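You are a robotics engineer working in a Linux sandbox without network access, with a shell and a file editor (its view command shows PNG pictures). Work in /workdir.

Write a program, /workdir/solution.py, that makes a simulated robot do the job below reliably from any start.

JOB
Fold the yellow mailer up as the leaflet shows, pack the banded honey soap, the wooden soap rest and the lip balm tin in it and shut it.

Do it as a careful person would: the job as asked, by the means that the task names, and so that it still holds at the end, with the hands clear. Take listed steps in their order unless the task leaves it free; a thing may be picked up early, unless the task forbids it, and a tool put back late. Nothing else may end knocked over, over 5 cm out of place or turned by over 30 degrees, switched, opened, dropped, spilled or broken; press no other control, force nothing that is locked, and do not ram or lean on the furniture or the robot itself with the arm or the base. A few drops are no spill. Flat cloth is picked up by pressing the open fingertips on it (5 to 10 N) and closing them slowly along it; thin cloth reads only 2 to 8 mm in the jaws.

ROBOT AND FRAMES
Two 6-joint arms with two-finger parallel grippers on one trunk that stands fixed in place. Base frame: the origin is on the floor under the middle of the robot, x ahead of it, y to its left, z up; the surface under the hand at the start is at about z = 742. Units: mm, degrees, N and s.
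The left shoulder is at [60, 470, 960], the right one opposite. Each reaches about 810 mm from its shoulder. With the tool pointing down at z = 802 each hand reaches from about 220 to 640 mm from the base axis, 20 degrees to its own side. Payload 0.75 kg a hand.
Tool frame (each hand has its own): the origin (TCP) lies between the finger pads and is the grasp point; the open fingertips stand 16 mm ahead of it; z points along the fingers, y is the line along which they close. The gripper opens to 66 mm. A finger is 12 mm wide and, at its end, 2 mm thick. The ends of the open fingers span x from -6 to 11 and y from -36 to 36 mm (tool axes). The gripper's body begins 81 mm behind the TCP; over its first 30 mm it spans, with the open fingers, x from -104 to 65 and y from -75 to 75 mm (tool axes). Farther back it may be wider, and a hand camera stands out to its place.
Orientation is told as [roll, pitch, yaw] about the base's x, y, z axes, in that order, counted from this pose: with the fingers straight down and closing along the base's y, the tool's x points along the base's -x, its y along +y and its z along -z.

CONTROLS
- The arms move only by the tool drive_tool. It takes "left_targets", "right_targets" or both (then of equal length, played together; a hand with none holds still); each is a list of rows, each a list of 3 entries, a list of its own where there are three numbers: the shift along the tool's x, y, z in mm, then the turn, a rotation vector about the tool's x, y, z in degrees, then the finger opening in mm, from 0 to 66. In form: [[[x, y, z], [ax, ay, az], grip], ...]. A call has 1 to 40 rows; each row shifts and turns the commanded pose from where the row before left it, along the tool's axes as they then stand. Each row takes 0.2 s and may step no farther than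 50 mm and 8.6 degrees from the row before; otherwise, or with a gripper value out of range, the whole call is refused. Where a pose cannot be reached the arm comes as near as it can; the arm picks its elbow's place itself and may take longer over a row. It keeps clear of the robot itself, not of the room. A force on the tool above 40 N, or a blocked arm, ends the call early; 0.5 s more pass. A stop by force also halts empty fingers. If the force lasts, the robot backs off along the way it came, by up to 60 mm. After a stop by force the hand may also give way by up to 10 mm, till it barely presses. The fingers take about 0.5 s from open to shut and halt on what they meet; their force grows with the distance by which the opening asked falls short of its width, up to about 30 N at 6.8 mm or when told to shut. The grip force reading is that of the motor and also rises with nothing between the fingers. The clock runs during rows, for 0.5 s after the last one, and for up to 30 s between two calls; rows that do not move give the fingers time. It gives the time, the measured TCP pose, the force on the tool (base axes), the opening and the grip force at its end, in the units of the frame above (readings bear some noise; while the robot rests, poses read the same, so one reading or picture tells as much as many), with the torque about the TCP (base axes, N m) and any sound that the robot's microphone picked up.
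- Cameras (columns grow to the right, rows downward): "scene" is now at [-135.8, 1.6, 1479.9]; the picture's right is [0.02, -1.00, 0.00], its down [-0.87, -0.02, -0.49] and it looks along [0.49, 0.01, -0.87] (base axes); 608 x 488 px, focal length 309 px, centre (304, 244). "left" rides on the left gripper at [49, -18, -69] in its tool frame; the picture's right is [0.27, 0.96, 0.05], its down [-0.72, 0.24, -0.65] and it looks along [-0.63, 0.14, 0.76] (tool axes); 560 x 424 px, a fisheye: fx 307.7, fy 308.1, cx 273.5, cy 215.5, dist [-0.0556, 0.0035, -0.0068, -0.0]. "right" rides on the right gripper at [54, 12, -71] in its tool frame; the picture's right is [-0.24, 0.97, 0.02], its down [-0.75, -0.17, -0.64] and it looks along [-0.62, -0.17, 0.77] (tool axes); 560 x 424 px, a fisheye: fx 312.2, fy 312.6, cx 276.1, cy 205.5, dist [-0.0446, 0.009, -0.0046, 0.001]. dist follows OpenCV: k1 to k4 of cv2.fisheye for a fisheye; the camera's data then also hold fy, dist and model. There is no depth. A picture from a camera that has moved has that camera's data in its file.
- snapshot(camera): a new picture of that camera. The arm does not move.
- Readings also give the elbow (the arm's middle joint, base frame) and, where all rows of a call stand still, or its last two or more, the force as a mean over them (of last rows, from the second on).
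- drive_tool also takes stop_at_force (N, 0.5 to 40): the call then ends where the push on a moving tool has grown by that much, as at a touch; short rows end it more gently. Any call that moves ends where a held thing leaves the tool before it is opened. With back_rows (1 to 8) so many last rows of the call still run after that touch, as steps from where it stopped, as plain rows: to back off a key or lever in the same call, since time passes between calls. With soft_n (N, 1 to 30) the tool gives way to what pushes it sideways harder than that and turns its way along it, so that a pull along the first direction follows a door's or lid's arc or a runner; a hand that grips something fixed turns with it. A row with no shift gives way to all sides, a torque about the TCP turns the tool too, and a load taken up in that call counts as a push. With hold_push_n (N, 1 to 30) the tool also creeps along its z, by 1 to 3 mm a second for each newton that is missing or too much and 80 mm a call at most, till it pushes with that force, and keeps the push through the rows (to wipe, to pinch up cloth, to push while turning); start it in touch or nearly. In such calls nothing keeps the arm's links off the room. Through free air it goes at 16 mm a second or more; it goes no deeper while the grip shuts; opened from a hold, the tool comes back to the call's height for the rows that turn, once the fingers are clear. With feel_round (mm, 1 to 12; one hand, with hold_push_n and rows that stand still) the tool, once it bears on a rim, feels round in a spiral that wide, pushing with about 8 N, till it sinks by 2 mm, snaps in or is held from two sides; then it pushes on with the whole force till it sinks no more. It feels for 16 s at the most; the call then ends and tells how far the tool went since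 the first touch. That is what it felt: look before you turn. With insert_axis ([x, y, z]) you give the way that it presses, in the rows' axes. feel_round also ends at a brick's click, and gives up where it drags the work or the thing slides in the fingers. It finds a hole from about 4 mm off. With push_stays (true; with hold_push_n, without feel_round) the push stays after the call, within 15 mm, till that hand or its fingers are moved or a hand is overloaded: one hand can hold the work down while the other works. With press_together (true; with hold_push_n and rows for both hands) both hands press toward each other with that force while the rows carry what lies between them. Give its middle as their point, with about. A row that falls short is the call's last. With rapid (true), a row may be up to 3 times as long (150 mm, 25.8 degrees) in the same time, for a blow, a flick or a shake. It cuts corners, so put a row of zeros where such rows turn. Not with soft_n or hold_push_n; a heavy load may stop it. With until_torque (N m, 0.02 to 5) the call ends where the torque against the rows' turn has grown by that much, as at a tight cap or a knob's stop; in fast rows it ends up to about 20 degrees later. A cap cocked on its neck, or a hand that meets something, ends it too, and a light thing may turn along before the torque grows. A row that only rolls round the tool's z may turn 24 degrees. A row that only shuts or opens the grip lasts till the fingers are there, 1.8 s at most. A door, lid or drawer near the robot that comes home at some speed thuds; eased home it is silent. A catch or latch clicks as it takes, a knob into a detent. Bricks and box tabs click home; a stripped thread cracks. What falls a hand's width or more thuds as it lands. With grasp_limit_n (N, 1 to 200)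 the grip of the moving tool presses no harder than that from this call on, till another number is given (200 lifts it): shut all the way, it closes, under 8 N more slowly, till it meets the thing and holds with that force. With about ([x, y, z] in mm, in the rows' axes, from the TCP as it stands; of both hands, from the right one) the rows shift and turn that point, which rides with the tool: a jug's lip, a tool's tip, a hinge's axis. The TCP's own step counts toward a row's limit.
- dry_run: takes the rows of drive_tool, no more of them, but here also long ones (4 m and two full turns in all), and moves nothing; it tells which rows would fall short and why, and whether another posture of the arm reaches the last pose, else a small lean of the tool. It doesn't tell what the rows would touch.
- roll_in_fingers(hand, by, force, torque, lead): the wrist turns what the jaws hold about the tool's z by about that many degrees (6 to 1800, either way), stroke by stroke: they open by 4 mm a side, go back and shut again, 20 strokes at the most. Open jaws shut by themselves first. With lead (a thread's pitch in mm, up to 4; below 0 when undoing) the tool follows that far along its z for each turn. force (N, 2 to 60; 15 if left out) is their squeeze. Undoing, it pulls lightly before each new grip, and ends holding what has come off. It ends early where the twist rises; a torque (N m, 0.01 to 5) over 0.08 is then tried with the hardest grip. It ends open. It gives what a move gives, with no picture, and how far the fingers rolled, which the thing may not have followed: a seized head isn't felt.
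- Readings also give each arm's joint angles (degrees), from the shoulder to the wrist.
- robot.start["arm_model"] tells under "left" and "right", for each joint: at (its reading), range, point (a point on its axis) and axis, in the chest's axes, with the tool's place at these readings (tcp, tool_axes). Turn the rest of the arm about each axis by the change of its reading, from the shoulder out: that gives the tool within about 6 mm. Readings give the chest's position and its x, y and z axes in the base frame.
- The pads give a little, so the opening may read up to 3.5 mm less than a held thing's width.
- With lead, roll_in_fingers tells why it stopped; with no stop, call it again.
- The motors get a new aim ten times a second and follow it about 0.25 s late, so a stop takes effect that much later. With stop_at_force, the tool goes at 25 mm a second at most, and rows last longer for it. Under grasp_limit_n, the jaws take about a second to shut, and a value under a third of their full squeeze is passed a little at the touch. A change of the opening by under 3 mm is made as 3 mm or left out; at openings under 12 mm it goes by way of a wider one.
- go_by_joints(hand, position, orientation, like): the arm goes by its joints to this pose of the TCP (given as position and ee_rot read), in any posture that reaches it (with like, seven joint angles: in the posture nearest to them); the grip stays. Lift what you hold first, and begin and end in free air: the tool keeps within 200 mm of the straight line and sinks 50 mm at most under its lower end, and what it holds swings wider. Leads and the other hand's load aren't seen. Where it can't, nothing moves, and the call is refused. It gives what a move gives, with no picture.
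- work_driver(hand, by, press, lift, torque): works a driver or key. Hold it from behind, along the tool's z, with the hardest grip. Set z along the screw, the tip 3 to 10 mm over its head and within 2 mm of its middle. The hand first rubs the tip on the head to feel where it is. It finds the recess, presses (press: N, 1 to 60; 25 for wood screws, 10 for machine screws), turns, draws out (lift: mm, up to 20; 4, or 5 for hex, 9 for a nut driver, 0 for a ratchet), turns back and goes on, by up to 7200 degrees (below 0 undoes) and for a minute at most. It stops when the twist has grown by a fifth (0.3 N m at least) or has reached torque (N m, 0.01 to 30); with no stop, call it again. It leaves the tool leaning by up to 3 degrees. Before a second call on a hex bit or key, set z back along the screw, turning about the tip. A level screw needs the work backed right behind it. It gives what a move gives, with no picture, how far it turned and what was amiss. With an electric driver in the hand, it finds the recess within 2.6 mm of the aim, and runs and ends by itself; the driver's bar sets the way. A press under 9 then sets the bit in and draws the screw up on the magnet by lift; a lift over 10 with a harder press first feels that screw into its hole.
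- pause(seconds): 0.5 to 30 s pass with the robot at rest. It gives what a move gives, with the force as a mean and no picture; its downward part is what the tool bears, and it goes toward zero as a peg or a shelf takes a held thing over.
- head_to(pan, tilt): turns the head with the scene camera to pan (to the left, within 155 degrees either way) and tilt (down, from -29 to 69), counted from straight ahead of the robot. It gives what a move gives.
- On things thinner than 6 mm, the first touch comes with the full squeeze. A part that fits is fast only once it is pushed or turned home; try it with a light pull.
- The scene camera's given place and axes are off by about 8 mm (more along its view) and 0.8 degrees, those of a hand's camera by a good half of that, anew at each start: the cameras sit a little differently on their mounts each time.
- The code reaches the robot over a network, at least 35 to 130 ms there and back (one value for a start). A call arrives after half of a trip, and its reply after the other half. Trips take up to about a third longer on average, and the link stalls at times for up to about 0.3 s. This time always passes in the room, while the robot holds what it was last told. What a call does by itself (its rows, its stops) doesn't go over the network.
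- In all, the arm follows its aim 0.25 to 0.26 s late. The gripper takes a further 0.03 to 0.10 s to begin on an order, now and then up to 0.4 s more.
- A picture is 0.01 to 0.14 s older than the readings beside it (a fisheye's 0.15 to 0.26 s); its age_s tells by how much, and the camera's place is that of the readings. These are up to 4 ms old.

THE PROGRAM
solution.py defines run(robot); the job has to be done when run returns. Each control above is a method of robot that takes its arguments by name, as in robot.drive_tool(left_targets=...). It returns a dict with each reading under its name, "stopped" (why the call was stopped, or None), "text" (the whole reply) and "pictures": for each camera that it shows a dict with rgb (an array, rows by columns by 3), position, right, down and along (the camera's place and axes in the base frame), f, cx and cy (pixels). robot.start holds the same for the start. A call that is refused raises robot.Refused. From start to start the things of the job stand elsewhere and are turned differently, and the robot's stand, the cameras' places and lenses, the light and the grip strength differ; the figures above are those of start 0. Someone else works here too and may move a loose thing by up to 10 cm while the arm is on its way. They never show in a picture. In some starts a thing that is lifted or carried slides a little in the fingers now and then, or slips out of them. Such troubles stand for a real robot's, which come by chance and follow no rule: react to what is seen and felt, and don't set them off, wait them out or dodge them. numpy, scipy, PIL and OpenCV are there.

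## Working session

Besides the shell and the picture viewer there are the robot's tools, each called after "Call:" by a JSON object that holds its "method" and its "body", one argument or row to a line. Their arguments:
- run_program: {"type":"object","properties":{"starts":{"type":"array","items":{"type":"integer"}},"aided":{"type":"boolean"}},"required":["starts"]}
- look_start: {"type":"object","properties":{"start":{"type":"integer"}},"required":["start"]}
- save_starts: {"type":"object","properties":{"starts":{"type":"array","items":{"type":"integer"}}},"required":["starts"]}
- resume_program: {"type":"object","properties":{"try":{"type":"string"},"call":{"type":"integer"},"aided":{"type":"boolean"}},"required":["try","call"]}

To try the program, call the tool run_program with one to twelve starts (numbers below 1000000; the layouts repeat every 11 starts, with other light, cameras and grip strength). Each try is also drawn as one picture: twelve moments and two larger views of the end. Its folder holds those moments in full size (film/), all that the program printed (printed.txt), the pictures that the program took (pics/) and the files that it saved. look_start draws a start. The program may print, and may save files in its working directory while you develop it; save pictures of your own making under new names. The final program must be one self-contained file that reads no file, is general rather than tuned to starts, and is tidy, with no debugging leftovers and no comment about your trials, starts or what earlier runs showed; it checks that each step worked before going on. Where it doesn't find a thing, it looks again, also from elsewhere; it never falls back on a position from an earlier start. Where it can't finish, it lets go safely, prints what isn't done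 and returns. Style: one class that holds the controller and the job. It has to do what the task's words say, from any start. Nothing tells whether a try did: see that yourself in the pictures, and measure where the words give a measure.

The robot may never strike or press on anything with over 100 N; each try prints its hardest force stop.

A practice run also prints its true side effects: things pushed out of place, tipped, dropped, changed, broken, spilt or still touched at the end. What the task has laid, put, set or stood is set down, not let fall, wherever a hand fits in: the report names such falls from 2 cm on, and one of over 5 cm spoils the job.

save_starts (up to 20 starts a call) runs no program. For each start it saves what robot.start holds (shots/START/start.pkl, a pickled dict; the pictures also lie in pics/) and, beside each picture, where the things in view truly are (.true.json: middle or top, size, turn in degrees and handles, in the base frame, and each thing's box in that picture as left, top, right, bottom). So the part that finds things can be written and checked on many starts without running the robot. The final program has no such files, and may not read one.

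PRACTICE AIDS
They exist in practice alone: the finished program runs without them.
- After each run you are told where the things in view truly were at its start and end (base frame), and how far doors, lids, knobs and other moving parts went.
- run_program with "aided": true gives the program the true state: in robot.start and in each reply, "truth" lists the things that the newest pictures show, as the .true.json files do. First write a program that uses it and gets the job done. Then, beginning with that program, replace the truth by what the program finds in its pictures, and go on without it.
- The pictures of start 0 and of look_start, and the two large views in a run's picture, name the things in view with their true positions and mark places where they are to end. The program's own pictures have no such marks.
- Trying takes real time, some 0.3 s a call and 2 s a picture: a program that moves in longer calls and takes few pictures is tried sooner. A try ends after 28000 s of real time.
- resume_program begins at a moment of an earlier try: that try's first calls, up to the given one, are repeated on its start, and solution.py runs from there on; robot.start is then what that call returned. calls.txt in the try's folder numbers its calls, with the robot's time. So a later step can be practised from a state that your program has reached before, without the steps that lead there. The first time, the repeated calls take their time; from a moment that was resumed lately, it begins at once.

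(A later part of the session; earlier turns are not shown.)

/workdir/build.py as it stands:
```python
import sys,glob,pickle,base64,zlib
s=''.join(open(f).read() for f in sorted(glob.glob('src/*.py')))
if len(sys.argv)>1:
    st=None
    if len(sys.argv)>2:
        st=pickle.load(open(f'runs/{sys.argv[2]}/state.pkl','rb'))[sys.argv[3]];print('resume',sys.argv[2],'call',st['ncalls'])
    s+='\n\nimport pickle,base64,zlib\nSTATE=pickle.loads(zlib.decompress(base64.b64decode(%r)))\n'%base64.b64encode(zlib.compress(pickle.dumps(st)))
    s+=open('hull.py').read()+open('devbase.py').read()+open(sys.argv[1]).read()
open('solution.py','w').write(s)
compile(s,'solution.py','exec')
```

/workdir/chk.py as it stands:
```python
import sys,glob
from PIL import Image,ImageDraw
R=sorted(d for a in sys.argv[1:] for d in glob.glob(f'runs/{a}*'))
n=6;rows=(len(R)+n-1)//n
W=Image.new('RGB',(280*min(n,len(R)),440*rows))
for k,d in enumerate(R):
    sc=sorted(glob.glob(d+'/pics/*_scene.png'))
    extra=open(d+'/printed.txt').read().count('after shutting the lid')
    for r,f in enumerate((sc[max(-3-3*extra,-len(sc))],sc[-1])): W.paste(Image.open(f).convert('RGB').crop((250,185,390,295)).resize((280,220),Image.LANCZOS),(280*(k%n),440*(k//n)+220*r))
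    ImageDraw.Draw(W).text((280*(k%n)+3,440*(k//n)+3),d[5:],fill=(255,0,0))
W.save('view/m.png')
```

```bash
cd /workdir && python3 build.py && cp solution.py final_v7.py; python3 -m pyflakes solution.py 2>/dev/null; wc -l solution.py; grep -n "truth\|pickle\|open(" solution.py; diff final_v6.py final_v7.py | head -120
```

```text
1718 solution.py
1138c1138
<     def astride(self, hand, grip, height, **more):
---
>     def astride(self, hand, grip, height, lean=0.0, **more):
1140c1140,1141
<         return self.at(hand, (-6, self.size[0] / 2 + 2, height), (10, grip / 12 - 1, -180), -grip / 2, grip=grip, **more)
---
>         point = -6, self.size[0] / 2 + 2 + height * sin(lean), height
>         return self.at(hand, point, (10, grip / 12 - 1 + lean, -180), -grip / 2, grip=grip, **more)
1164c1165,1167
<         self.move(hand, self.astride(hand, 44, h - 28), self.astride(hand, 36, 13), step=4)
---
>         # Held close under its top for a while, the wall creases flat there; otherwise it keeps its tabs up out of their slots.
>         self.move(hand, self.astride(hand, 44, h - 20), self.astride(hand, 32, h - 15), self.astride(hand, 21, h - 16, wait=25), step=4)
>         self.move(hand, self.astride(hand, 36, 13), step=4)
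1172a1176,1177
>             if self.clicks < wanted:
>                 self.work_tabs_in(hand)
1174,1175c1179,1196
<                 break
<         self.move(hand, self.astride(hand, 10, 16, step=4))
---
>                 return self.move(hand, self.astride(hand, 10, 16, step=4))
>         # A wall that is not locked springs open, and would wedge itself in jaws that are only half open.
>         self.move(hand, dict(push=-6 * UP), dict(grip=20, wait=3), dict(push=0 * UP, grip=66, wait=5),
>                   dict(tip=self.aimed(hand)[0] + 75 * UP, step=15))
> 
>     def work_tabs_in(self, hand):
>         """Rocks the jaws on the double wall, which draws its inner half down.
> 
>         A back wall that the other hand holds up is eased meanwhile, since the inner half may hang on it."""
>         holder = OTHER[hand]
>         held_up = holder + " outer wall" in self.loose
>         self.move(hand, self.astride(hand, 10, 22), self.astride(hand, 10, 16), step=4)
>         if held_up:
>             self.move(holder, self.on_back_ear(holder, 85, wait=3), step=2)
>         self.move(hand, self.astride(hand, 10, 16, lean=7, wait=4), dict(grip=4, wait=6),
>                   dict(self.astride(hand, 10, 16, push=-8 * UP, wait=5), grip=4), self.astride(hand, 10, 16, wait=6), step=3)
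>         if held_up:
>             self.move(holder, self.on_back_ear(holder, 90, push=-5 * UP, wait=1), step=2)
1184a1206,1210
>     def on_back_ear(self, hand, angle, **more):
>         """A station at a back ear that is folded in, with the back wall at this angle."""
>         u, z = self.size[1] / 2 - 30 * sin(angle) + 28 * cos(angle), 30 * cos(angle) + 28 * sin(angle) + CARD / 2
>         return self.at(hand, (u, self.size[0] / 2 - 3, z), (angle - 66, 0, -180), **more)
> 
1187,1195c1213,1215
<         a = self.size[1] / 2
< 
<         def on(t, **more):
<             point = (a - 30 * sin(t) + 28 * cos(t), self.size[0] / 2 - 3, 30 * cos(t) + 28 * sin(t) + CARD / 2)
<             return self.at(hand, point, (t - 66, 0, -180), **more)
<         now = self.folds["back wall"]
<         above = on(now, grip=44)
<         self.move(hand, dict(above, tip=above["tip"] + 70 * UP), on(now, step=15), free=True)
<         self.move(hand, dict(grip=0, wait=2), on(90, push=-5 * UP, wait=1), step=3)
---
>         ear = self.on_back_ear(hand, self.folds["back wall"], grip=44)
>         self.move(hand, dict(ear, tip=ear["tip"] + 70 * UP), dict(ear, step=15), free=True)
>         self.move(hand, dict(grip=0, wait=2), self.on_back_ear(hand, 90, push=-5 * UP, wait=1), step=3)
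1579c1599
<         def act():
---
>         def hold():
1581,1596c1601,1622
<                 self.hold_front_wall(holder, 88)
<             else:
<                 if not 85 <= self.folds["front wall"] <= 91:
<                     self.hold_front_wall(holder, 90 if self.folds["front wall"] < 85 else 86)
<                     self.unhand(holder)
<                     self.aside(holder)
<                     self.locate(*HANDS, worked=["front wall"])
<                 self.draw_back_wall(holder)
<                 self.folds["back wall"] = 90
<             self.locate(hand)
<             self.roll_side(hand)
<             self.lock_side(hand)
<             self.unhand(*HANDS)
<             self.aside(*HANDS)
<             if stands():
<                 self.press_wall_top(hand)
---
>                 return self.hold_front_wall(holder, 88)
>             if not 85 <= self.folds["front wall"] <= 91:
>                 self.hold_front_wall(holder, 90 if self.folds["front wall"] < 85 else 86)
>                 self.unhand(holder)
>                 self.aside(holder)
>                 self.locate(*HANDS, worked=["front wall"])
>             self.draw_back_wall(holder)
>             self.folds["back wall"] = 90
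> 
>         def act():
>             nonlocal rolled
>             if not rolled:
>                 hold()
>                 self.locate(hand)
>                 self.roll_side(hand)
>                 rolled = True
>                 self.lock_side(hand)
>                 self.unhand(*HANDS)
>                 self.aside(*HANDS)
>             if not stands():
>                 raise Unfinished(f"the {hand} side wall sprang open again")
>             self.press_wall_top(hand)
1602c1628
<             return self.folds[creases[0]] > 82
---
>             return self.folds[creases[0]] > 72
1608,1610c1634,1637
<             self.loose |= set(creases[:2])
<             self.folds.update(dict.fromkeys(creases[1:], 0))
<             self.locate(*HANDS, worked=creases[1:])
---
>             if not rolled:
>                 self.loose |= set(creases[:2])
>                 self.folds.update(dict.fromkeys(creases[1:], 0))
>                 self.locate(*HANDS, worked=creases[1:])
1612c1639
<         clicks = self.clicks
---
```

Call:
{"method": "run_program", "body": {
  "starts": [172,173,174,175,176,177,178,179,180,181,182]
}}

```text
start 172: the program ran to its end; ended at 1154 s after 490 calls; force stops 0; side effects: none; picture: runs/115_start172/film.png
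truly, at the start (base frame, mm): yellow mailer middle [315.0, -46.0, 746.0], turned -92.0 degrees; banded honey soap middle [414.0, 356.0, 756.0], turned 8.0 degrees; yellow mailer inside top [320.0, -46.0, 747.0], turned -92.0 degrees; wooden soap rest middle [434.0, -347.0, 753.0], turned 163.0 degrees; lip balm tin middle [307.0, -301.0, 753.0], turned -76.0 degrees; yellow mailer left outer wall middle [320.0, 89.0, 746.0], turned to -0.0 degrees (shut 90.0, open 0.0); yellow mailer left back ear middle [403.0, 77.0, 746.0], turned to 0.0 degrees (shut 90.0, open 0.0); yellow mailer left wall top middle [321.0, 122.0, 746.0], turned to 0.0 degrees (shut 90.0, open 0.0); yellow mailer left inner wall middle [322.0, 155.0, 746.0], turned to 0.0 degrees (shut 90.0, open 0.0); yellow mailer right back ear middle [395.0, -175.0, 746.0], turned to 0.0 degrees (shut 90.0, open 0.0); yellow mailer left front ear middle [236.0, 83.0, 746.0], turned to -0.0 degrees (shut 90.0, open 0.0); yellow mailer right wall top middle [310.0, -214.0, 746.0], turned to 0.0 degrees (shut 90.0, open 0.0); yellow mailer right inner wall middle [308.0, -246.0, 746.0], turned to 0.0 degrees (shut 90.0, open 0.0); yellow mailer right outer wall middle [311.0, -181.0, 746.0], turned to 0.0 degrees (shut 90.0, open 0.0); yellow mailer back wall middle [401.0, -49.0, 746.0], turned to -0.0 degrees (shut 90.0, open 0.0); yellow mailer right lid wing middle [480.0, -167.0, 746.0], turned to 0.0 degrees (shut 90.0, open 0.0)
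truly, at the end (base frame, mm): yellow mailer right wall top middle [362.0, -99.0, 805.0], turned to 93.2 degrees (shut 90.0, open 0.0); yellow mailer left wall top middle [373.0, 105.0, 805.0], turned to 93.7 degrees (shut 90.0, open 0.0); yellow mailer right outer wall middle [362.0, -102.0, 776.0], turned to 89.6 degrees (shut 90.0, open 0.0); yellow mailer left outer wall middle [373.0, 108.0, 776.0], turned to 89.6 degrees (shut 90.0, open 0.0); yellow mailer right inner wall middle [362.0, -95.0, 776.0], turned to 86.1 degrees (shut 90.0, open 0.0); yellow mailer left inner wall middle [373.0, 101.0, 776.0], turned to 85.6 degrees (shut 90.0, open 0.0); yellow mailer lid middle [368.0, 3.0, 803.0], turned to 91.2 degrees (shut 90.0, open 0.0); yellow mailer front wall middle [312.0, 6.0, 775.0], turned to 89.2 degrees (shut 90.0, open 0.0)
truly, parts that move: yellow mailer left outer wall turns from 90 (shut) to 0 (open) degrees: -0 at the start, -2.3 to 90.5 on the way, 89.6 at the end; yellow mailer left back ear turns from 90 (shut) to 0 (open) degrees: 0 at the start, -0.1 to 172 on the way, 89.5 at the end; yellow mailer left wall top turns from 90 (shut) to 0 (open) degrees: 0 at the start, 0 to 99.1 on the way, 93.7 at the end; yellow mailer left inner wall turns from 90 (shut) to 0 (open) degrees: 0 at the start, 0 to 98.8 on the way, 85.6 at the end; yellow mailer right back ear turns from 90 (shut) to 0 (open) degrees: 0 at the start, 0 to 172 on the way, 89.5 at the end; yellow mailer left front ear turns from 90 (shut) to 0 (open) degrees: -0 at the start, -73.7 to 172 on the way, 89.5 at the end; yellow mailer right wall top turns from 90 (shut) to 0 (open) degrees: 0 at the start, 0 to 98.9 on the way, 93.2 at the end; yellow mailer right inner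 wall turns from 90 (shut) to 0 (open) degrees: 0 at the start, 0 to 99.3 on the way, 86.1 at the end
Not right yet after folding the front wall.

start 173: the program ran to its end; ended at 1230 s after 533 calls; force stops 0; side effects: none; picture: runs/115_start173/film.png
truly, at the start (base frame, mm): yellow mailer middle [359.0, 61.0, 737.0], turned -83.0 degrees; banded honey soap middle [392.0, 392.0, 746.0], turned 99.0 degrees; yellow mailer inside top [363.0, 61.0, 739.0], turned -83.0 degrees; wooden soap rest middle [529.0, -192.0, 744.0], turned -116.0 degrees; lip balm tin middle [343.0, -193.0, 745.0], turned -103.0 degrees; yellow mailer left back ear middle [426.0, 186.0, 737.0], turned to 0.0 degrees (shut 90.0, open 0.0); yellow mailer left wall top middle [341.0, 215.0, 737.0], turned to 0.0 degrees (shut 90.0, open 0.0); yellow mailer left lid wing middle [510.0, 184.0, 737.0], turned to 0.0 degrees (shut 90.0, open 0.0); yellow mailer left outer wall middle [345.0, 184.0, 737.0], turned to -0.0 degrees (shut 90.0, open 0.0); yellow mailer left inner wall middle [337.0, 246.0, 737.0], turned to 0.0 degrees (shut 90.0, open 0.0); yellow mailer back wall middle [441.0, 70.0, 737.0], turned to -0.0 degrees (shut 90.0, open 0.0); yellow mailer lid middle [521.0, 80.0, 737.0], turned to -0.0 degrees (shut 90.0, open 0.0); yellow mailer left front ear middle [265.0, 167.0, 737.0], turned to -0.0 degrees (shut 90.0, open 0.0); yellow mailer right front ear middle [292.0, -65.0, 737.0], turned to -0.0 degrees (shut 90.0, open 0.0); mailer leaflet middle [679.0, 371.0, 868.0], turned -70.0 degrees; yellow mailer tuck flap middle [598.0, 89.0, 737.0], turned to -0.0 degrees (shut 90.0, open 0.0)
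truly, at the end (base frame, mm): yellow mailer right wall top middle [366.0, -104.0, 793.0], turned to 93.6 degrees (shut 90.0, open 0.0); yellow mailer left wall top middle [368.0, 83.0, 793.0], turned to 93.6 degrees (shut 90.0, open 0.0); yellow mailer right outer wall middle [366.0, -107.0, 765.0], turned to 89.5 degrees (shut 90.0, open 0.0); yellow mailer left outer wall middle [368.0, 86.0, 765.0], turned to 89.5 degrees (shut 90.0, open 0.0); yellow mailer right inner wall middle [366.0, -100.0, 765.0], turned to 85.6 degrees (shut 90.0, open 0.0); yellow mailer right lid wing middle [367.0, -93.0, 771.0], turned to 98.9 degrees (shut 90.0, open 0.0); yellow mailer left inner wall middle [368.0, 79.0, 765.0], turned to 85.7 degrees (shut 90.0, open 0.0); yellow mailer lid middle [368.0, -11.0, 791.0], turned to 91.3 degrees (shut 90.0, open 0.0); yellow mailer front wall middle [312.0, -10.0, 765.0], turned to 89.2 degrees (shut 90.0, open 0.0); kitchen roll middle [664.0, -332.0, 851.0], turned -89.0 degrees; mailer leaflet middle [679.0, 371.0, 868.0], turned -70.0 degrees
truly, parts that move: yellow mailer left back ear turns from 90 (shut) to 0 (open) degrees: 0 at the start, -0.1 to 172 on the way, 89.5 at the end; yellow mailer left wall top turns from 90 (shut) to 0 (open) degrees: 0 at the start, 0 to 99.2 on the way, 93.6 at the end; yellow mailer left lid wing turns from 90 (shut) to 0 (open) degrees: 0 at the start, 0 to 168.6 on the way, 99 at the end; yellow mailer left outer wall turns from 90 (shut) to 0 (open) degrees: -0 at the start, -1.9 to 90.5 on the way, 89.5 at the end; yellow mailer left inner wall turns from 90 (shut) to 0 (open) degrees: 0 at the start, 0 to 100 on the way, 85.7 at the end; yellow mailer back wall turns from 90 (shut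) to 0 (open) degrees: -0 at the start, -0 to 136.7 on the way, 91.2 at the end; yellow mailer lid turns from 90 (shut) to 0 (open) degrees: -0 at the start, -6.3 to 91.3 on the way, 91.3 at the end; yellow mailer left front ear turns from 90 (shut) to 0 (open) degrees: -0 at the start, -76.9 to 172 on the way, 89.5 at the end
Not right yet after folding the front wall.

start 174: the program ran to its end; ended at 1328 s after 568 calls; force stops 0; side effects: none; picture: runs/115_start174/film.png
truly, at the start (base frame, mm): yellow mailer middle [364.0, 71.0, 732.0], turned -77.0 degrees; banded honey soap middle [410.0, 439.0, 742.0], turned 116.0 degrees; yellow mailer inside top [368.0, 72.0, 734.0], turned -77.0 degrees; wooden soap rest middle [544.0, -169.0, 740.0], turned -102.0 degrees; lip balm tin middle [427.0, -184.0, 739.0], turned -75.0 degrees; yellow mailer left outer wall middle [334.0, 205.0, 732.0], turned to -0.0 degrees (shut 90.0, open 0.0); yellow mailer left back ear middle [419.0, 214.0, 732.0], turned to 0.0 degrees (shut 90.0, open 0.0); yellow mailer left wall top middle [326.0, 238.0, 732.0], turned to 0.0 degrees (shut 90.0, open 0.0); yellow mailer left inner wall middle [319.0, 271.0, 732.0], turned to 0.0 degrees (shut 90.0, open 0.0); yellow mailer right front ear middle [310.0, -72.0, 732.0], turned to -0.0 degrees (shut 90.0, open 0.0); yellow mailer right wall top middle [402.0, -96.0, 732.0], turned to 0.0 degrees (shut 90.0, open 0.0); yellow mailer right inner wall middle [410.0, -129.0, 732.0], turned to 0.0 degrees (shut 90.0, open 0.0); yellow mailer left front ear middle [253.0, 177.0, 732.0], turned to -0.0 degrees (shut 90.0, open 0.0); yellow mailer back wall middle [448.0, 90.0, 732.0], turned to -0.0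 degrees (shut 90.0, open 0.0); yellow mailer right outer wall middle [395.0, -63.0, 732.0], turned to 0.0 degrees (shut 90.0, open 0.0); yellow mailer left lid wing middle [505.0, 224.0, 732.0], turned to 0.0 degrees (shut 90.0, open 0.0)
truly, at the end (base frame, mm): yellow mailer right wall top middle [376.0, -112.0, 794.0], turned to 93.7 degrees (shut 90.0, open 0.0); yellow mailer left wall top middle [387.0, 94.0, 794.0], turned to 93.0 degrees (shut 90.0, open 0.0); yellow mailer right outer wall middle [375.0, -115.0, 763.0], turned to 89.6 degrees (shut 90.0, open 0.0); yellow mailer right inner wall middle [376.0, -108.0, 763.0], turned to 85.6 degrees (shut 90.0, open 0.0); yellow mailer right lid wing middle [377.0, -101.0, 769.0], turned to 97.6 degrees (shut 90.0, open 0.0); yellow mailer left outer wall middle [388.0, 98.0, 763.0], turned to 89.6 degrees (shut 90.0, open 0.0); yellow mailer left inner wall middle [387.0, 91.0, 763.0], turned to 86.3 degrees (shut 90.0, open 0.0); yellow mailer lid middle [382.0, -9.0, 792.0], turned to 91.5 degrees (shut 90.0, open 0.0); yellow mailer front wall middle [326.0, -6.0, 763.0], turned to 89.4 degrees (shut 90.0, open 0.0); kitchen roll middle [433.0, 637.0, 846.0], turned -45.0 degrees; mailer leaflet middle [735.0, 425.0, 864.0], turned -74.0 degrees; charcoal soap middle [395.0, -297.0, 474.0], turned -85.0 degrees; lavender soap middle [401.0, -351.0, 474.0], turned -83.0 degrees
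truly, parts that move: yellow mailer left outer wall turns from 90 (shut) to 0 (open) degrees: -0 at the start, -2.8 to 90.5 on the way, 89.6 at the end; yellow mailer left back ear turns from 90 (shut) to 0 (open) degrees: 0 at the start, -0.1 to 172 on the way, 89.5 at the end; yellow mailer left wall top turns from 90 (shut) to 0 (open) degrees: 0 at the start, 0 to 99.3 on the way, 93 at the end; yellow mailer left inner wall turns from 90 (shut) to 0 (open) degrees: 0 at the start, 0 to 100 on the way, 86.3 at the end; yellow mailer right front ear turns from 90 (shut) to 0 (open) degrees: -0 at the start, -77.2 to 172 on the way, 89.5 at the end; yellow mailer right wall top turns from 90 (shut) to 0 (open) degrees: 0 at the start, 0 to 99.2 on the way, 93.7 at the end; yellow mailer right inner wall turns from 90 (shut) to 0 (open) degrees: 0 at the start, 0 to 99 on the way, 85.6 at the end; yellow mailer left front ear turns from 90 (shut) to 0 (open) degrees: -0 at the start, -77.2 to 172 on the way, 89.5 at the end
Not right yet after drawing the blank into place.
Not right yet after folding the front wall.
While packing the lip balm tin: a thing slipped out of the fingers.
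Not right yet after packing the lip balm tin.

start 175: the program ran to its end; ended at 1301 s after 577 calls; force stops 0; side effects: none; picture: runs/115_start175/film.png
truly, at the start (base frame, mm): yellow mailer middle [368.0, 118.0, 733.0], turned -85.0 degrees; banded honey soap middle [434.0, 524.0, 742.0], turned 175.0 degrees; yellow mailer inside top [372.0, 119.0, 734.0], turned -85.0 degrees; wooden soap rest middle [546.0, -174.0, 740.0], turned -18.0 degrees; lip balm tin middle [383.0, -188.0, 741.0], turned -109.0 degrees; yellow mailer left back ear middle [440.0, 248.0, 733.0], turned to 0.0 degrees (shut 90.0, open 0.0); yellow mailer left lid wing middle [523.0, 243.0, 733.0], turned to 0.0 degrees (shut 90.0, open 0.0); yellow mailer left inner wall middle [353.0, 310.0, 733.0], turned to 0.0 degrees (shut 90.0, open 0.0); yellow mailer left wall top middle [355.0, 279.0, 733.0], turned to 0.0 degrees (shut 90.0, open 0.0); yellow mailer left outer wall middle [358.0, 248.0, 733.0], turned to -0.0 degrees (shut 90.0, open 0.0); yellow mailer right inner wall middle [384.0, -73.0, 733.0], turned to 0.0 degrees (shut 90.0, open 0.0); yellow mailer right wall top middle [382.0, -43.0, 733.0], turned to 0.0 degrees (shut 90.0, open 0.0); yellow mailer right outer wall middle [379.0, -12.0, 733.0], turned to -0.0 degrees (shut 90.0, open 0.0); yellow mailer right front ear middle [297.0, -12.0, 733.0], turned to -0.0 degrees (shut 90.0, open 0.0); yellow mailer lid middle [532.0, 132.0, 733.0], turned to -0.0 degrees (shut 90.0, open 0.0); yellow mailer back wall middle [451.0, 125.0, 733.0], turned to -0.0 degrees (shut 90.0, open 0.0)
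truly, at the end (base frame, mm): yellow mailer right wall top middle [356.0, -107.0, 788.0], turned to 93.6 degrees (shut 90.0, open 0.0); yellow mailer left wall top middle [361.0, 92.0, 788.0], turned to 92.8 degrees (shut 90.0, open 0.0); yellow mailer right outer wall middle [356.0, -110.0, 761.0], turned to 89.5 degrees (shut 90.0, open 0.0); yellow mailer right inner wall middle [356.0, -103.0, 760.0], turned to 85.7 degrees (shut 90.0, open 0.0); yellow mailer right lid wing middle [357.0, -96.0, 766.0], turned to 97.8 degrees (shut 90.0, open 0.0); yellow mailer left outer wall middle [361.0, 96.0, 761.0], turned to 89.5 degrees (shut 90.0, open 0.0); yellow mailer left inner wall middle [361.0, 89.0, 761.0], turned to 86.5 degrees (shut 90.0, open 0.0); yellow mailer lid middle [359.0, -7.0, 786.0], turned to 91.1 degrees (shut 90.0, open 0.0); yellow mailer front wall middle [303.0, -6.0, 760.0], turned to 89.1 degrees (shut 90.0, open 0.0); surface cleaner bottle middle [724.0, -278.0, 844.0], turned 138.0 degrees; kitchen roll middle [292.0, 665.0, 846.0], turned -111.0 degrees; charcoal soap middle [383.0, -277.0, 476.0], turned -87.0 degrees; carrot soap middle [381.0, -222.0, 476.0], turned -89.0 degrees; lavender soap middle [386.0, -332.0, 476.0], turned -85.0 degrees
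truly, parts that move: yellow mailer left back ear turns from 90 (shut) to 0 (open) degrees: 0 at the start, -0.1 to 172 on the way, 89.5 at the end; yellow mailer left lid wing turns from 90 (shut) to 0 (open) degrees: 0 at the start, 0 to 168.3 on the way, 98.8 at the end; yellow mailer left inner wall turns from 90 (shut) to 0 (open) degrees: 0 at the start, 0 to 100.9 on the way, 86.5 at the end; yellow mailer left wall top turns from 90 (shut) to 0 (open) degrees: 0 at the start, 0 to 98.9 on the way, 92.8 at the end; yellow mailer left outer wall turns from 90 (shut) to 0 (open) degrees: -0 at the start, -2.1 to 90.5 on the way, 89.5 at the end; yellow mailer right inner wall turns from 90 (shut) to 0 (open) degrees: 0 at the start, 0 to 99.7 on the way, 85.7 at the end; yellow mailer right wall top turns from 90 (shut) to 0 (open) degrees: 0 at the start, 0 to 99 on the way, 93.6 at the end; yellow mailer right outer wall turns from 90 (shut) to 0 (open) degrees: -0 at the start, -1.6 to 90.6 on the way, 89.5 at the end
While setting the lip balm tin aside: the fingers missed the lip balm tin.
Not right yet after setting the lip balm tin aside.
Not right yet after drawing the blank into place.
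Not right yet after folding the front wall.

start 176: the program ran to its end; ended at 1252 s after 556 calls; force stops 1, the hardest at 40 N; side effects: none; picture: runs/115_start176/film.png
truly, at the start (base frame, mm): yellow mailer middle [333.0, -40.0, 744.0], turned -99.0 degrees; banded honey soap middle [450.0, 317.0, 753.0], turned 56.0 degrees; yellow mailer inside top [337.0, -41.0, 745.0], turned -99.0 degrees; wooden soap rest middle [491.0, -316.0, 751.0], turned 89.0 degrees; lip balm tin middle [370.0, -297.0, 752.0], turned -73.0 degrees; yellow mailer left outer wall middle [355.0, 95.0, 744.0], turned to -0.0 degrees (shut 90.0, open 0.0); yellow mailer left wall top middle [360.0, 128.0, 744.0], turned to 0.0 degrees (shut 90.0, open 0.0); yellow mailer left front ear middle [268.0, 99.0, 744.0], turned to -0.0 degrees (shut 90.0, open 0.0); yellow mailer left inner wall middle [365.0, 161.0, 744.0], turned to 0.0 degrees (shut 90.0, open 0.0); yellow mailer left back ear middle [438.0, 72.0, 744.0], turned to 0.0 degrees (shut 90.0, open 0.0); yellow mailer front wall middle [246.0, -26.0, 744.0], turned to 0.0 degrees (shut 90.0, open 0.0); yellow mailer back wall middle [419.0, -55.0, 744.0], turned to -0.0 degrees (shut 90.0, open 0.0); yellow mailer left lid wing middle [523.0, 47.0, 744.0], turned to 0.0 degrees (shut 90.0, open 0.0); yellow mailer right back ear middle [397.0, -180.0, 744.0], turned to 0.0 degrees (shut 90.0, open 0.0); yellow mailer right inner wall middle [300.0, -242.0, 744.0], turned to 0.0 degrees (shut 90.0, open 0.0); yellow mailer right wall top middle [305.0, -209.0, 744.0], turned to 0.0 degrees (shut 90.0, open 0.0)
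truly, at the end (base frame, mm): yellow mailer right wall top middle [365.0, -102.0, 805.0], turned to 92.9 degrees (shut 90.0, open 0.0); yellow mailer left wall top middle [374.0, 103.0, 805.0], turned to 93.2 degrees (shut 90.0, open 0.0); yellow mailer right outer wall middle [365.0, -106.0, 775.0], turned to 89.6 degrees (shut 90.0, open 0.0); yellow mailer left outer wall middle [374.0, 106.0, 775.0], turned to 89.6 degrees (shut 90.0, open 0.0); yellow mailer right inner wall middle [366.0, -99.0, 775.0], turned to 86.5 degrees (shut 90.0, open 0.0); yellow mailer left inner wall middle [373.0, 99.0, 775.0], turned to 86.2 degrees (shut 90.0, open 0.0); yellow mailer right lid wing middle [366.0, -91.0, 780.0], turned to 97.8 degrees (shut 90.0, open 0.0); yellow mailer lid middle [370.0, 0.0, 803.0], turned to 91.2 degrees (shut 90.0, open 0.0); yellow mailer front wall middle [312.0, 3.0, 774.0], turned to 89.1 degrees (shut 90.0, open 0.0); surface cleaner bottle middle [467.0, 537.0, 855.0], turned 35.0 degrees; mailer leaflet middle [698.0, 383.0, 875.0], turned -90.0 degrees; soda crystals tub middle [711.0, -449.0, 798.0], turned -81.0 degrees
truly, parts that move: yellow mailer left outer wall turns from 90 (shut) to 0 (open) degrees: -0 at the start, -2.8 to 90.5 on the way, 89.6 at the end; yellow mailer left wall top turns from 90 (shut) to 0 (open) degrees: 0 at the start, 0 to 99.1 on the way, 93.2 at the end; yellow mailer left front ear turns from 90 (shut) to 0 (open) degrees: -0 at the start, -78.2 to 172 on the way, 89.5 at the end; yellow mailer left inner wall turns from 90 (shut) to 0 (open) degrees: 0 at the start, 0 to 109.5 on the way, 86.2 at the end; yellow mailer left back ear turns from 90 (shut) to 0 (open) degrees: 0 at the start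, -0.2 to 172 on the way, 89.5 at the end; yellow mailer front wall turns from 90 (shut) to 0 (open) degrees: 0 at the start, -23.1 to 162.5 on the way, 89.1 at the end; yellow mailer back wall turns from 90 (shut) to 0 (open) degrees: -0 at the start, -0 to 137.7 on the way, 91.2 at the end; yellow mailer left lid wing turns from 90 (shut) to 0 (open) degrees: 0 at the start, 0 to 166.4 on the way, 96.9 at the end
Not right yet after folding the front wall.
While shutting the lid: a hand was stopped on its way.
Not right yet after shutting the lid.

start 177: the program ran to its end; ended at 1222 s after 531 calls; force stops 0; side effects: none; picture: runs/115_start177/film.png
truly, at the start (base frame, mm): yellow mailer middle [423.0, 119.0, 744.0], turned -65.0 degrees; banded honey soap middle [352.0, 433.0, 753.0], turned 85.0 degrees; yellow mailer inside top [426.0, 121.0, 745.0], turned -65.0 degrees; wooden soap rest middle [537.0, -208.0, 751.0], turned -123.0 degrees; lip balm tin middle [364.0, -221.0, 751.0], turned -66.0 degrees; yellow mailer right front ear middle [405.0, -26.0, 744.0], turned to -0.0 degrees (shut 90.0, open 0.0); yellow mailer right outer wall middle [480.0, -2.0, 744.0], turned to -0.0 degrees (shut 90.0, open 0.0); yellow mailer right wall top middle [494.0, -32.0, 744.0], turned to 0.0 degrees (shut 90.0, open 0.0); yellow mailer front wall middle [352.0, 86.0, 744.0], turned to -0.0 degrees (shut 90.0, open 0.0); yellow mailer right inner wall middle [507.0, -60.0, 744.0], turned to 0.0 degrees (shut 90.0, open 0.0); yellow mailer left outer wall middle [366.0, 241.0, 744.0], turned to -0.0 degrees (shut 90.0, open 0.0); yellow mailer left wall top middle [353.0, 271.0, 744.0], turned to 0.0 degrees (shut 90.0, open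 0.0); yellow mailer left front ear middle [301.0, 199.0, 744.0], turned to -0.0 degrees (shut 90.0, open 0.0); yellow mailer left inner wall middle [339.0, 299.0, 744.0], turned to 0.0 degrees (shut 90.0, open 0.0); yellow mailer left back ear middle [441.0, 264.0, 744.0], turned to 0.0 degrees (shut 90.0, open 0.0); yellow mailer right back ear middle [546.0, 40.0, 744.0], turned to 0.0 degrees (shut 90.0, open 0.0)
truly, at the end (base frame, mm): yellow mailer right wall top middle [362.0, -112.0, 801.0], turned to 93.8 degrees (shut 90.0, open 0.0); yellow mailer left wall top middle [375.0, 92.0, 801.0], turned to 93.7 degrees (shut 90.0, open 0.0); yellow mailer right outer wall middle [362.0, -115.0, 773.0], turned to 89.5 degrees (shut 90.0, open 0.0); yellow mailer left outer wall middle [375.0, 96.0, 773.0], turned to 89.5 degrees (shut 90.0, open 0.0); yellow mailer right inner wall middle [362.0, -108.0, 773.0], turned to 85.5 degrees (shut 90.0, open 0.0); yellow mailer right lid wing middle [364.0, -100.0, 778.0], turned to 98.6 degrees (shut 90.0, open 0.0); yellow mailer left inner wall middle [375.0, 88.0, 773.0], turned to 85.6 degrees (shut 90.0, open 0.0); yellow mailer lid middle [369.0, -10.0, 799.0], turned to 91.5 degrees (shut 90.0, open 0.0); yellow mailer front wall middle [318.0, -6.0, 772.0], turned to 89.1 degrees (shut 90.0, open 0.0); surface cleaner bottle middle [484.0, 630.0, 854.0], turned -107.0 degrees; soda crystals tub middle [715.0, -339.0, 798.0], turned 99.0 degrees
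truly, parts that move: yellow mailer right front ear turns from 90 (shut) to 0 (open) degrees: -0 at the start, -73.3 to 172 on the way, 89.4 at the end; yellow mailer right outer wall turns from 90 (shut) to 0 (open) degrees: -0 at the start, -0 to 90.6 on the way, 89.5 at the end; yellow mailer right wall top turns from 90 (shut) to 0 (open) degrees: 0 at the start, 0 to 99.2 on the way, 93.8 at the end; yellow mailer front wall turns from 90 (shut) to 0 (open) degrees: -0 at the start, -14.7 to 161.1 on the way, 89.1 at the end; yellow mailer right inner wall turns from 90 (shut) to 0 (open) degrees: 0 at the start, 0 to 99.5 on the way, 85.5 at the end; yellow mailer left outer wall turns from 90 (shut) to 0 (open) degrees: -0 at the start, -0.6 to 90.5 on the way, 89.5 at the end; yellow mailer left wall top turns from 90 (shut) to 0 (open) degrees: 0 at the start, 0 to 99.3 on the way, 93.7 at the end; yellow mailer left front ear turns from 90 (shut) to 0 (open) degrees: -0 at the start, -73.3 to 172 on the way, 89.4 at the end
Not right yet after folding the front wall.

start 178: the program ran to its end; ended at 1234 s after 528 calls; force stops 0; side effects: none; picture: runs/115_start178/film.png
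truly, at the start (base frame, mm): yellow mailer middle [325.0, -34.0, 741.0], turned -122.0 degrees; banded honey soap middle [470.0, 340.0, 750.0], turned -89.0 degrees; yellow mailer inside top [328.0, -37.0, 742.0], turned -122.0 degrees; wooden soap rest middle [403.0, -341.0, 748.0], turned -111.0 degrees; lip balm tin middle [329.0, -299.0, 748.0], turned -118.0 degrees; yellow mailer left outer wall middle [392.0, 73.0, 741.0], turned to -0.0 degrees (shut 90.0, open 0.0); yellow mailer left front ear middle [314.0, 110.0, 741.0], turned to -0.0 degrees (shut 90.0, open 0.0); yellow mailer left wall top middle [410.0, 103.0, 741.0], turned to 0.0 degrees (shut 90.0, open 0.0); yellow mailer left inner wall middle [428.0, 131.0, 741.0], turned to 0.0 degrees (shut 90.0, open 0.0); yellow mailer front wall middle [252.0, 11.0, 741.0], turned to 0.0 degrees (shut 90.0, open 0.0); yellow mailer left back ear middle [459.0, 20.0, 741.0], turned to 0.0 degrees (shut 90.0, open 0.0); yellow mailer back wall middle [398.0, -80.0, 741.0], turned to -0.0 degrees (shut 90.0, open 0.0); yellow mailer right back ear middle [335.0, -178.0, 741.0], turned to 0.0 degrees (shut 90.0, open 0.0); yellow mailer right lid wing middle [414.0, -216.0, 741.0], turned to 0.0 degrees (shut 90.0, open 0.0); yellow mailer right wall top middle [240.0, -171.0, 741.0], turned to 0.0 degrees (shut 90.0, open 0.0); yellow mailer right outer wall middle [258.0, -142.0, 741.0], turned to -0.0 degrees (shut 90.0, open 0.0)
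truly, at the end (base frame, mm): yellow mailer right wall top middle [358.0, -97.0, 803.0], turned to 93.7 degrees (shut 90.0, open 0.0); yellow mailer left wall top middle [371.0, 88.0, 803.0], turned to 92.8 degrees (shut 90.0, open 0.0); yellow mailer right outer wall middle [357.0, -100.0, 772.0], turned to 89.6 degrees (shut 90.0, open 0.0); yellow mailer left outer wall middle [371.0, 92.0, 772.0], turned to 89.6 degrees (shut 90.0, open 0.0); yellow mailer right inner wall middle [358.0, -93.0, 772.0], turned to 85.7 degrees (shut 90.0, open 0.0); yellow mailer right lid wing middle [359.0, -85.0, 778.0], turned to 97.7 degrees (shut 90.0, open 0.0); yellow mailer left inner wall middle [371.0, 84.0, 772.0], turned to 86.5 degrees (shut 90.0, open 0.0); yellow mailer lid middle [365.0, -4.0, 801.0], turned to 91.3 degrees (shut 90.0, open 0.0); yellow mailer front wall middle [309.0, 0.0, 772.0], turned to 89.2 degrees (shut 90.0, open 0.0); surface cleaner bottle middle [544.0, -536.0, 852.0], turned 90.0 degrees; kitchen roll middle [594.0, 495.0, 854.0], turned -21.0 degrees
truly, parts that move: yellow mailer left outer wall turns from 90 (shut) to 0 (open) degrees: -0 at the start, -2.9 to 90.5 on the way, 89.6 at the end; yellow mailer left front ear turns from 90 (shut) to 0 (open) degrees: -0 at the start, -77.2 to 172 on the way, 89.5 at the end; yellow mailer left wall top turns from 90 (shut) to 0 (open) degrees: 0 at the start, 0 to 99 on the way, 92.8 at the end; yellow mailer left inner wall turns from 90 (shut) to 0 (open) degrees: 0 at the start, 0 to 109.4 on the way, 86.5 at the end; yellow mailer front wall turns from 90 (shut) to 0 (open) degrees: 0 at the start, -21.9 to 162.4 on the way, 89.2 at the end; yellow mailer left back ear turns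 from 90 (shut) to 0 (open) degrees: 0 at the start, -0.1 to 172 on the way, 89.5 at the end; yellow mailer back wall turns from 90 (shut) to 0 (open) degrees: -0 at the start, -0 to 137.7 on the way, 91.2 at the end; yellow mailer right back ear turns from 90 (shut) to 0 (open) degrees: 0 at the start, 0 to 172 on the way, 89.5 at the end
While setting the lip balm tin aside: the fingers missed the lip balm tin.
Not right yet after drawing the blank into place.
Not right yet after folding the front wall.

start 179: the program ran to its end; ended at 1226 s after 532 calls; force stops 0; side effects: none; picture: runs/115_start179/film.png
truly, at the start (base frame, mm): yellow mailer middle [354.0, 41.0, 741.0], turned -91.0 degrees; banded honey soap middle [450.0, 353.0, 751.0], turned -13.0 degrees; yellow mailer inside top [359.0, 41.0, 742.0], turned -91.0 degrees; wooden soap rest middle [540.0, -209.0, 747.0], turned -3.0 degrees; lip balm tin middle [330.0, -267.0, 748.0], turned -117.0 degrees; yellow mailer right wall top middle [353.0, -110.0, 741.0], turned to 0.0 degrees (shut 90.0, open 0.0); yellow mailer right inner wall middle [353.0, -140.0, 741.0], turned to 0.0 degrees (shut 90.0, open 0.0); yellow mailer right outer wall middle [353.0, -80.0, 741.0], turned to -0.0 degrees (shut 90.0, open 0.0); yellow mailer right front ear middle [271.0, -73.0, 741.0], turned to -0.0 degrees (shut 90.0, open 0.0); yellow mailer right back ear middle [435.0, -75.0, 741.0], turned to 0.0 degrees (shut 90.0, open 0.0); yellow mailer left outer wall middle [356.0, 161.0, 741.0], turned to -0.0 degrees (shut 90.0, open 0.0); yellow mailer left wall top middle [356.0, 191.0, 741.0], turned to 0.0 degrees (shut 90.0, open 0.0); yellow mailer left front ear middle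 [274.0, 156.0, 741.0], turned to -0.0 degrees (shut 90.0, open 0.0); yellow mailer left inner wall middle [356.0, 221.0, 741.0], turned to 0.0 degrees (shut 90.0, open 0.0); yellow mailer left back ear middle [438.0, 154.0, 741.0], turned to 0.0 degrees (shut 90.0, open 0.0); yellow mailer front wall middle [271.0, 42.0, 741.0], turned to 0.0 degrees (shut 90.0, open 0.0)
truly, at the end (base frame, mm): yellow mailer left wall top middle [380.0, 88.0, 794.0], turned to 93.3 degrees (shut 90.0, open 0.0); yellow mailer right wall top middle [372.0, -92.0, 794.0], turned to 93.1 degrees (shut 90.0, open 0.0); yellow mailer left outer wall middle [380.0, 92.0, 768.0], turned to 89.5 degrees (shut 90.0, open 0.0); yellow mailer right outer wall middle [371.0, -95.0, 768.0], turned to 89.5 degrees (shut 90.0, open 0.0); yellow mailer left inner wall middle [380.0, 84.0, 768.0], turned to 85.9 degrees (shut 90.0, open 0.0); yellow mailer right inner wall middle [372.0, -88.0, 768.0], turned to 86.1 degrees (shut 90.0, open 0.0); yellow mailer right lid wing middle [373.0, -81.0, 773.0], turned to 97.1 degrees (shut 90.0, open 0.0); yellow mailer lid middle [376.0, -2.0, 792.0], turned to 91.3 degrees (shut 90.0, open 0.0); yellow mailer front wall middle [319.0, 1.0, 767.0], turned to 89.3 degrees (shut 90.0, open 0.0); kitchen roll middle [717.0, -378.0, 854.0], turned 3.0 degrees
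truly, parts that move: yellow mailer right wall top turns from 90 (shut) to 0 (open) degrees: 0 at the start, 0 to 99.1 on the way, 93.1 at the end; yellow mailer right inner wall turns from 90 (shut) to 0 (open) degrees: 0 at the start, 0 to 109 on the way, 86.1 at the end; yellow mailer right outer wall turns from 90 (shut) to 0 (open) degrees: -0 at the start, -1.5 to 90.6 on the way, 89.5 at the end; yellow mailer right front ear turns from 90 (shut) to 0 (open) degrees: -0 at the start, -77.7 to 172 on the way, 89.5 at the end; yellow mailer right back ear turns from 90 (shut) to 0 (open) degrees: 0 at the start, 0 to 172 on the way, 89.5 at the end; yellow mailer left outer wall turns from 90 (shut) to 0 (open) degrees: -0 at the start, -2.6 to 90.6 on the way, 89.5 at the end; yellow mailer left wall top turns from 90 (shut) to 0 (open) degrees: 0 at the start, 0 to 99 on the way, 93.3 at the end; yellow mailer left front ear turns from 90 (shut) to 0 (open) degrees: -0 at the start, -77.7 to 172 on the way, 89.5 at the end
Not right yet after folding the front wall.

start 180: the program ran to its end; ended at 1192 s after 514 calls; force stops 0; side effects: none; picture: runs/115_start180/film.png
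truly, at the start (base frame, mm): yellow mailer middle [389.0, -14.0, 750.0], turned -120.0 degrees; banded honey soap middle [460.0, 401.0, 759.0], turned 129.0 degrees; yellow mailer inside top [393.0, -16.0, 751.0], turned -120.0 degrees; wooden soap rest middle [558.0, -280.0, 757.0], turned 13.0 degrees; lip balm tin middle [410.0, -237.0, 758.0], turned -116.0 degrees; yellow mailer right back ear middle [400.0, -159.0, 750.0], turned to 0.0 degrees (shut 90.0, open 0.0); yellow mailer right wall top middle [307.0, -156.0, 750.0], turned to 0.0 degrees (shut 90.0, open 0.0); yellow mailer right inner wall middle [290.0, -185.0, 750.0], turned to 0.0 degrees (shut 90.0, open 0.0); yellow mailer right outer wall middle [324.0, -127.0, 750.0], turned to -0.0 degrees (shut 90.0, open 0.0); yellow mailer right lid wing middle [478.0, -194.0, 750.0], turned to 0.0 degrees (shut 90.0, open 0.0); yellow mailer right front ear middle [258.0, -77.0, 750.0], turned to -0.0 degrees (shut 90.0, open 0.0); yellow mailer back wall middle [462.0, -57.0, 750.0], turned to -0.0 degrees (shut 90.0, open 0.0); yellow mailer lid middle [533.0, -98.0, 750.0], turned to -0.0 degrees (shut 90.0, open 0.0); yellow mailer front wall middle [317.0, 28.0, 750.0], turned to 0.0 degrees (shut 90.0, open 0.0); yellow mailer left front ear middle [378.0, 131.0, 750.0], turned to -0.0 degrees (shut 90.0, open 0.0); yellow mailer tuck flap middle [601.0, -137.0, 750.0], turned to -0.0 degrees (shut 90.0, open 0.0)
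truly, at the end (base frame, mm): yellow mailer right wall top middle [366.0, -100.0, 811.0], turned to 90.8 degrees (shut 90.0, open 0.0); yellow mailer left wall top middle [371.0, 93.0, 811.0], turned to 92.9 degrees (shut 90.0, open 0.0); yellow mailer right outer wall middle [366.0, -104.0, 780.0], turned to 89.5 degrees (shut 90.0, open 0.0); yellow mailer left outer wall middle [371.0, 96.0, 780.0], turned to 89.6 degrees (shut 90.0, open 0.0); yellow mailer right inner wall middle [366.0, -97.0, 781.0], turned to 88.5 degrees (shut 90.0, open 0.0); yellow mailer left inner wall middle [371.0, 89.0, 780.0], turned to 86.4 degrees (shut 90.0, open 0.0); yellow mailer lid middle [369.0, -4.0, 808.0], turned to 91.3 degrees (shut 90.0, open 0.0); yellow mailer front wall middle [315.0, -2.0, 780.0], turned to 89.2 degrees (shut 90.0, open 0.0); surface cleaner bottle middle [403.0, 588.0, 861.0], turned -3.0 degrees; mailer leaflet middle [762.0, 354.0, 881.0], turned -81.0 degrees
truly, parts that move: yellow mailer right back ear turns from 90 (shut) to 0 (open) degrees: 0 at the start, 0 to 172 on the way, 89.5 at the end; yellow mailer right wall top turns from 90 (shut) to 0 (open) degrees: 0 at the start, 0 to 99 on the way, 90.8 at the end; yellow mailer right inner wall turns from 90 (shut) to 0 (open) degrees: 0 at the start, 0 to 109.6 on the way, 88.5 at the end; yellow mailer right outer wall turns from 90 (shut) to 0 (open) degrees: -0 at the start, -1.1 to 90.4 on the way, 89.5 at the end; yellow mailer right lid wing turns from 90 (shut) to 0 (open) degrees: 0 at the start, 0 to 166.5 on the way, 98.3 at the end; yellow mailer right front ear turns from 90 (shut) to 0 (open) degrees: -0 at the start, -74.6 to 172 on the way, 89.5 at the end; yellow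 mailer back wall turns from 90 (shut) to 0 (open) degrees: -0 at the start, -0 to 136.4 on the way, 91.2 at the end; yellow mailer lid turns from 90 (shut) to 0 (open) degrees: -0 at the start, -6.1 to 91.3 on the way, 91.3 at the end
Not right yet after drawing the blank into place.
Not right yet after folding the front wall.

start 181: the program ran to its end; ended at 1289 s after 549 calls; force stops 0; side effects: none; picture: runs/115_start181/film.png
truly, at the start (base frame, mm): yellow mailer middle [359.0, 95.0, 743.0], turned -140.0 degrees; banded honey soap middle [340.0, 411.0, 752.0], turned -4.0 degrees; yellow mailer inside top [361.0, 92.0, 744.0], turned -140.0 degrees; wooden soap rest middle [499.0, -246.0, 750.0], turned -101.0 degrees; lip balm tin middle [368.0, -230.0, 750.0], turned -104.0 degrees; yellow mailer right back ear middle [327.0, -44.0, 743.0], turned to 0.0 degrees (shut 90.0, open 0.0); yellow mailer right lid wing middle [392.0, -106.0, 743.0], turned to 0.0 degrees (shut 90.0, open 0.0); yellow mailer front wall middle [302.0, 162.0, 743.0], turned to 0.0 degrees (shut 90.0, open 0.0); yellow mailer right outer wall middle [264.0, 15.0, 743.0], turned to -0.0 degrees (shut 90.0, open 0.0); yellow mailer right wall top middle [237.0, -8.0, 743.0], turned to -0.0 degrees (shut 90.0, open 0.0); yellow mailer right inner wall middle [211.0, -30.0, 743.0], turned to -0.0 degrees (shut 90.0, open 0.0); yellow mailer back wall middle [416.0, 29.0, 743.0], turned to -0.0 degrees (shut 90.0, open 0.0); yellow mailer lid middle [471.0, -37.0, 743.0], turned to -0.0 degrees (shut 90.0, open 0.0); yellow mailer left front ear middle [390.0, 235.0, 743.0], turned to -0.0 degrees (shut 90.0, open 0.0); yellow mailer right front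 ear middle [216.0, 87.0, 743.0], turned to -0.0 degrees (shut 90.0, open 0.0); yellow mailer left outer wall middle [453.0, 176.0, 743.0], turned to -0.0 degrees (shut 90.0, open 0.0)
truly, at the end (base frame, mm): yellow mailer left wall top middle [375.0, 92.0, 806.0], turned to 89.0 degrees (shut 90.0, open 0.0); yellow mailer right wall top middle [370.0, -87.0, 806.0], turned to 92.9 degrees (shut 90.0, open 0.0); yellow mailer left outer wall middle [375.0, 96.0, 775.0], turned to 89.6 degrees (shut 90.0, open 0.0); yellow mailer right outer wall middle [370.0, -91.0, 775.0], turned to 89.6 degrees (shut 90.0, open 0.0); yellow mailer left inner wall middle [374.0, 88.0, 775.0], turned to 90.3 degrees (shut 90.0, open 0.0); yellow mailer right inner wall middle [370.0, -84.0, 775.0], turned to 86.5 degrees (shut 90.0, open 0.0); yellow mailer lid middle [373.0, 2.0, 803.0], turned to 91.5 degrees (shut 90.0, open 0.0); yellow mailer front wall middle [315.0, 4.0, 774.0], turned to 89.4 degrees (shut 90.0, open 0.0); surface cleaner bottle middle [373.0, 606.0, 854.0], turned 84.0 degrees; kitchen roll middle [685.0, -407.0, 856.0], turned -75.0 degrees; mailer leaflet middle [658.0, 461.0, 874.0], turned -78.0 degrees
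truly, parts that move: yellow mailer right back ear turns from 90 (shut) to 0 (open) degrees: 0 at the start, 0 to 172 on the way, 89.5 at the end; yellow mailer right lid wing turns from 90 (shut) to 0 (open) degrees: 0 at the start, 0 to 166 on the way, 96.6 at the end; yellow mailer front wall turns from 90 (shut) to 0 (open) degrees: 0 at the start, -23.4 to 162 on the way, 89.4 at the end; yellow mailer right outer wall turns from 90 (shut) to 0 (open) degrees: -0 at the start, -0.2 to 90.4 on the way, 89.6 at the end; yellow mailer right wall top turns from 90 (shut) to 0 (open) degrees: -0 at the start, -0 to 99.1 on the way, 92.9 at the end; yellow mailer right inner wall turns from 90 (shut) to 0 (open) degrees: -0 at the start, -0 to 109.4 on the way, 86.5 at the end; yellow mailer back wall turns from 90 (shut) to 0 (open) degrees: -0 at the start, -0 to 137.9 on the way, 90.9 at the end; yellow mailer lid turns from 90 (shut) to 0 (open) degrees: -0 at the start, -3.6 to 91.5 on the way, 91.5 at the end
Not right yet after drawing the blank into place.
Not right yet after folding the front wall.

start 182: the program ran to its end; ended at 1367 s after 647 calls; force stops 0; side effects: none; picture: runs/115_start182/film.png
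truly, at the start (base frame, mm): yellow mailer middle [333.0, 129.0, 747.0], turned -94.0 degrees; banded honey soap middle [392.0, 418.0, 756.0], turned 119.0 degrees; yellow mailer inside top [337.0, 128.0, 748.0], turned -94.0 degrees; wooden soap rest middle [506.0, -208.0, 754.0], turned 25.0 degrees; lip balm tin middle [343.0, -194.0, 754.0], turned -85.0 degrees; yellow mailer left outer wall middle [342.0, 258.0, 747.0], turned to -0.0 degrees (shut 90.0, open 0.0); yellow mailer left wall top middle [344.0, 290.0, 747.0], turned to 0.0 degrees (shut 90.0, open 0.0); yellow mailer left back ear middle [425.0, 244.0, 747.0], turned to 0.0 degrees (shut 90.0, open 0.0); yellow mailer left inner wall middle [346.0, 322.0, 747.0], turned to 0.0 degrees (shut 90.0, open 0.0); yellow mailer left front ear middle [257.0, 255.0, 747.0], turned to -0.0 degrees (shut 90.0, open 0.0); yellow mailer back wall middle [418.0, 123.0, 747.0], turned to -0.0 degrees (shut 90.0, open 0.0); yellow mailer front wall middle [248.0, 134.0, 747.0], turned to 0.0 degrees (shut 90.0, open 0.0); yellow mailer left lid wing middle [510.0, 227.0, 747.0], turned to 0.0 degrees (shut 90.0, open 0.0); yellow mailer right inner wall middle [320.0, -65.0, 747.0], turned to 0.0 degrees (shut 90.0, open 0.0); yellow mailer lid middle [502.0, 117.0, 747.0], turned to -0.0 degrees (shut 90.0, open 0.0); yellow mailer right wall top middle [322.0, -33.0, 747.0], turned to 0.0 degrees (shut 90.0, open 0.0)
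truly, at the end (base frame, mm): yellow mailer right wall top middle [366.0, -94.0, 804.0], turned to 93.6 degrees (shut 90.0, open 0.0); yellow mailer left wall top middle [378.0, 100.0, 804.0], turned to 93.3 degrees (shut 90.0, open 0.0); yellow mailer right outer wall middle [366.0, -97.0, 776.0], turned to 89.5 degrees (shut 90.0, open 0.0); yellow mailer left outer wall middle [378.0, 103.0, 776.0], turned to 89.5 degrees (shut 90.0, open 0.0); yellow mailer right inner wall middle [366.0, -90.0, 776.0], turned to 85.7 degrees (shut 90.0, open 0.0); yellow mailer right lid wing middle [368.0, -83.0, 781.0], turned to 98.8 degrees (shut 90.0, open 0.0); yellow mailer left inner wall middle [378.0, 96.0, 776.0], turned to 86.0 degrees (shut 90.0, open 0.0); yellow mailer lid middle [372.0, 3.0, 802.0], turned to 91.3 degrees (shut 90.0, open 0.0); yellow mailer front wall middle [315.0, 6.0, 775.0], turned to 89.3 degrees (shut 90.0, open 0.0); soda crystals tub middle [632.0, -362.0, 801.0], turned 115.0 degrees; kitchen roll middle [406.0, 653.0, 860.0], turned -84.0 degrees
truly, parts that move: yellow mailer left outer wall turns from 90 (shut) to 0 (open) degrees: -0 at the start, -1 to 90.5 on the way, 89.5 at the end; yellow mailer left wall top turns from 90 (shut) to 0 (open) degrees: 0 at the start, 0 to 99 on the way, 93.3 at the end; yellow mailer left back ear turns from 90 (shut) to 0 (open) degrees: 0 at the start, -0.1 to 172 on the way, 89.5 at the end; yellow mailer left inner wall turns from 90 (shut) to 0 (open) degrees: 0 at the start, 0 to 99.1 on the way, 86 at the end; yellow mailer left front ear turns from 90 (shut) to 0 (open) degrees: -0 at the start, -76.3 to 172 on the way, 89.5 at the end; yellow mailer back wall turns from 90 (shut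) to 0 (open) degrees: -0 at the start, -0 to 136 on the way, 91.1 at the end; yellow mailer front wall turns from 90 (shut) to 0 (open) degrees: 0 at the start, -18.7 to 162 on the way, 89.3 at the end; yellow mailer left lid wing turns from 90 (shut) to 0 (open) degrees: 0 at the start, 0 to 166.4 on the way, 96.9 at the end
Not right yet after drawing the blank into place.
Not right yet after folding the front wall.
```

```bash
cd /workdir; python3 chk.py 115
```

```text
(no output)
```

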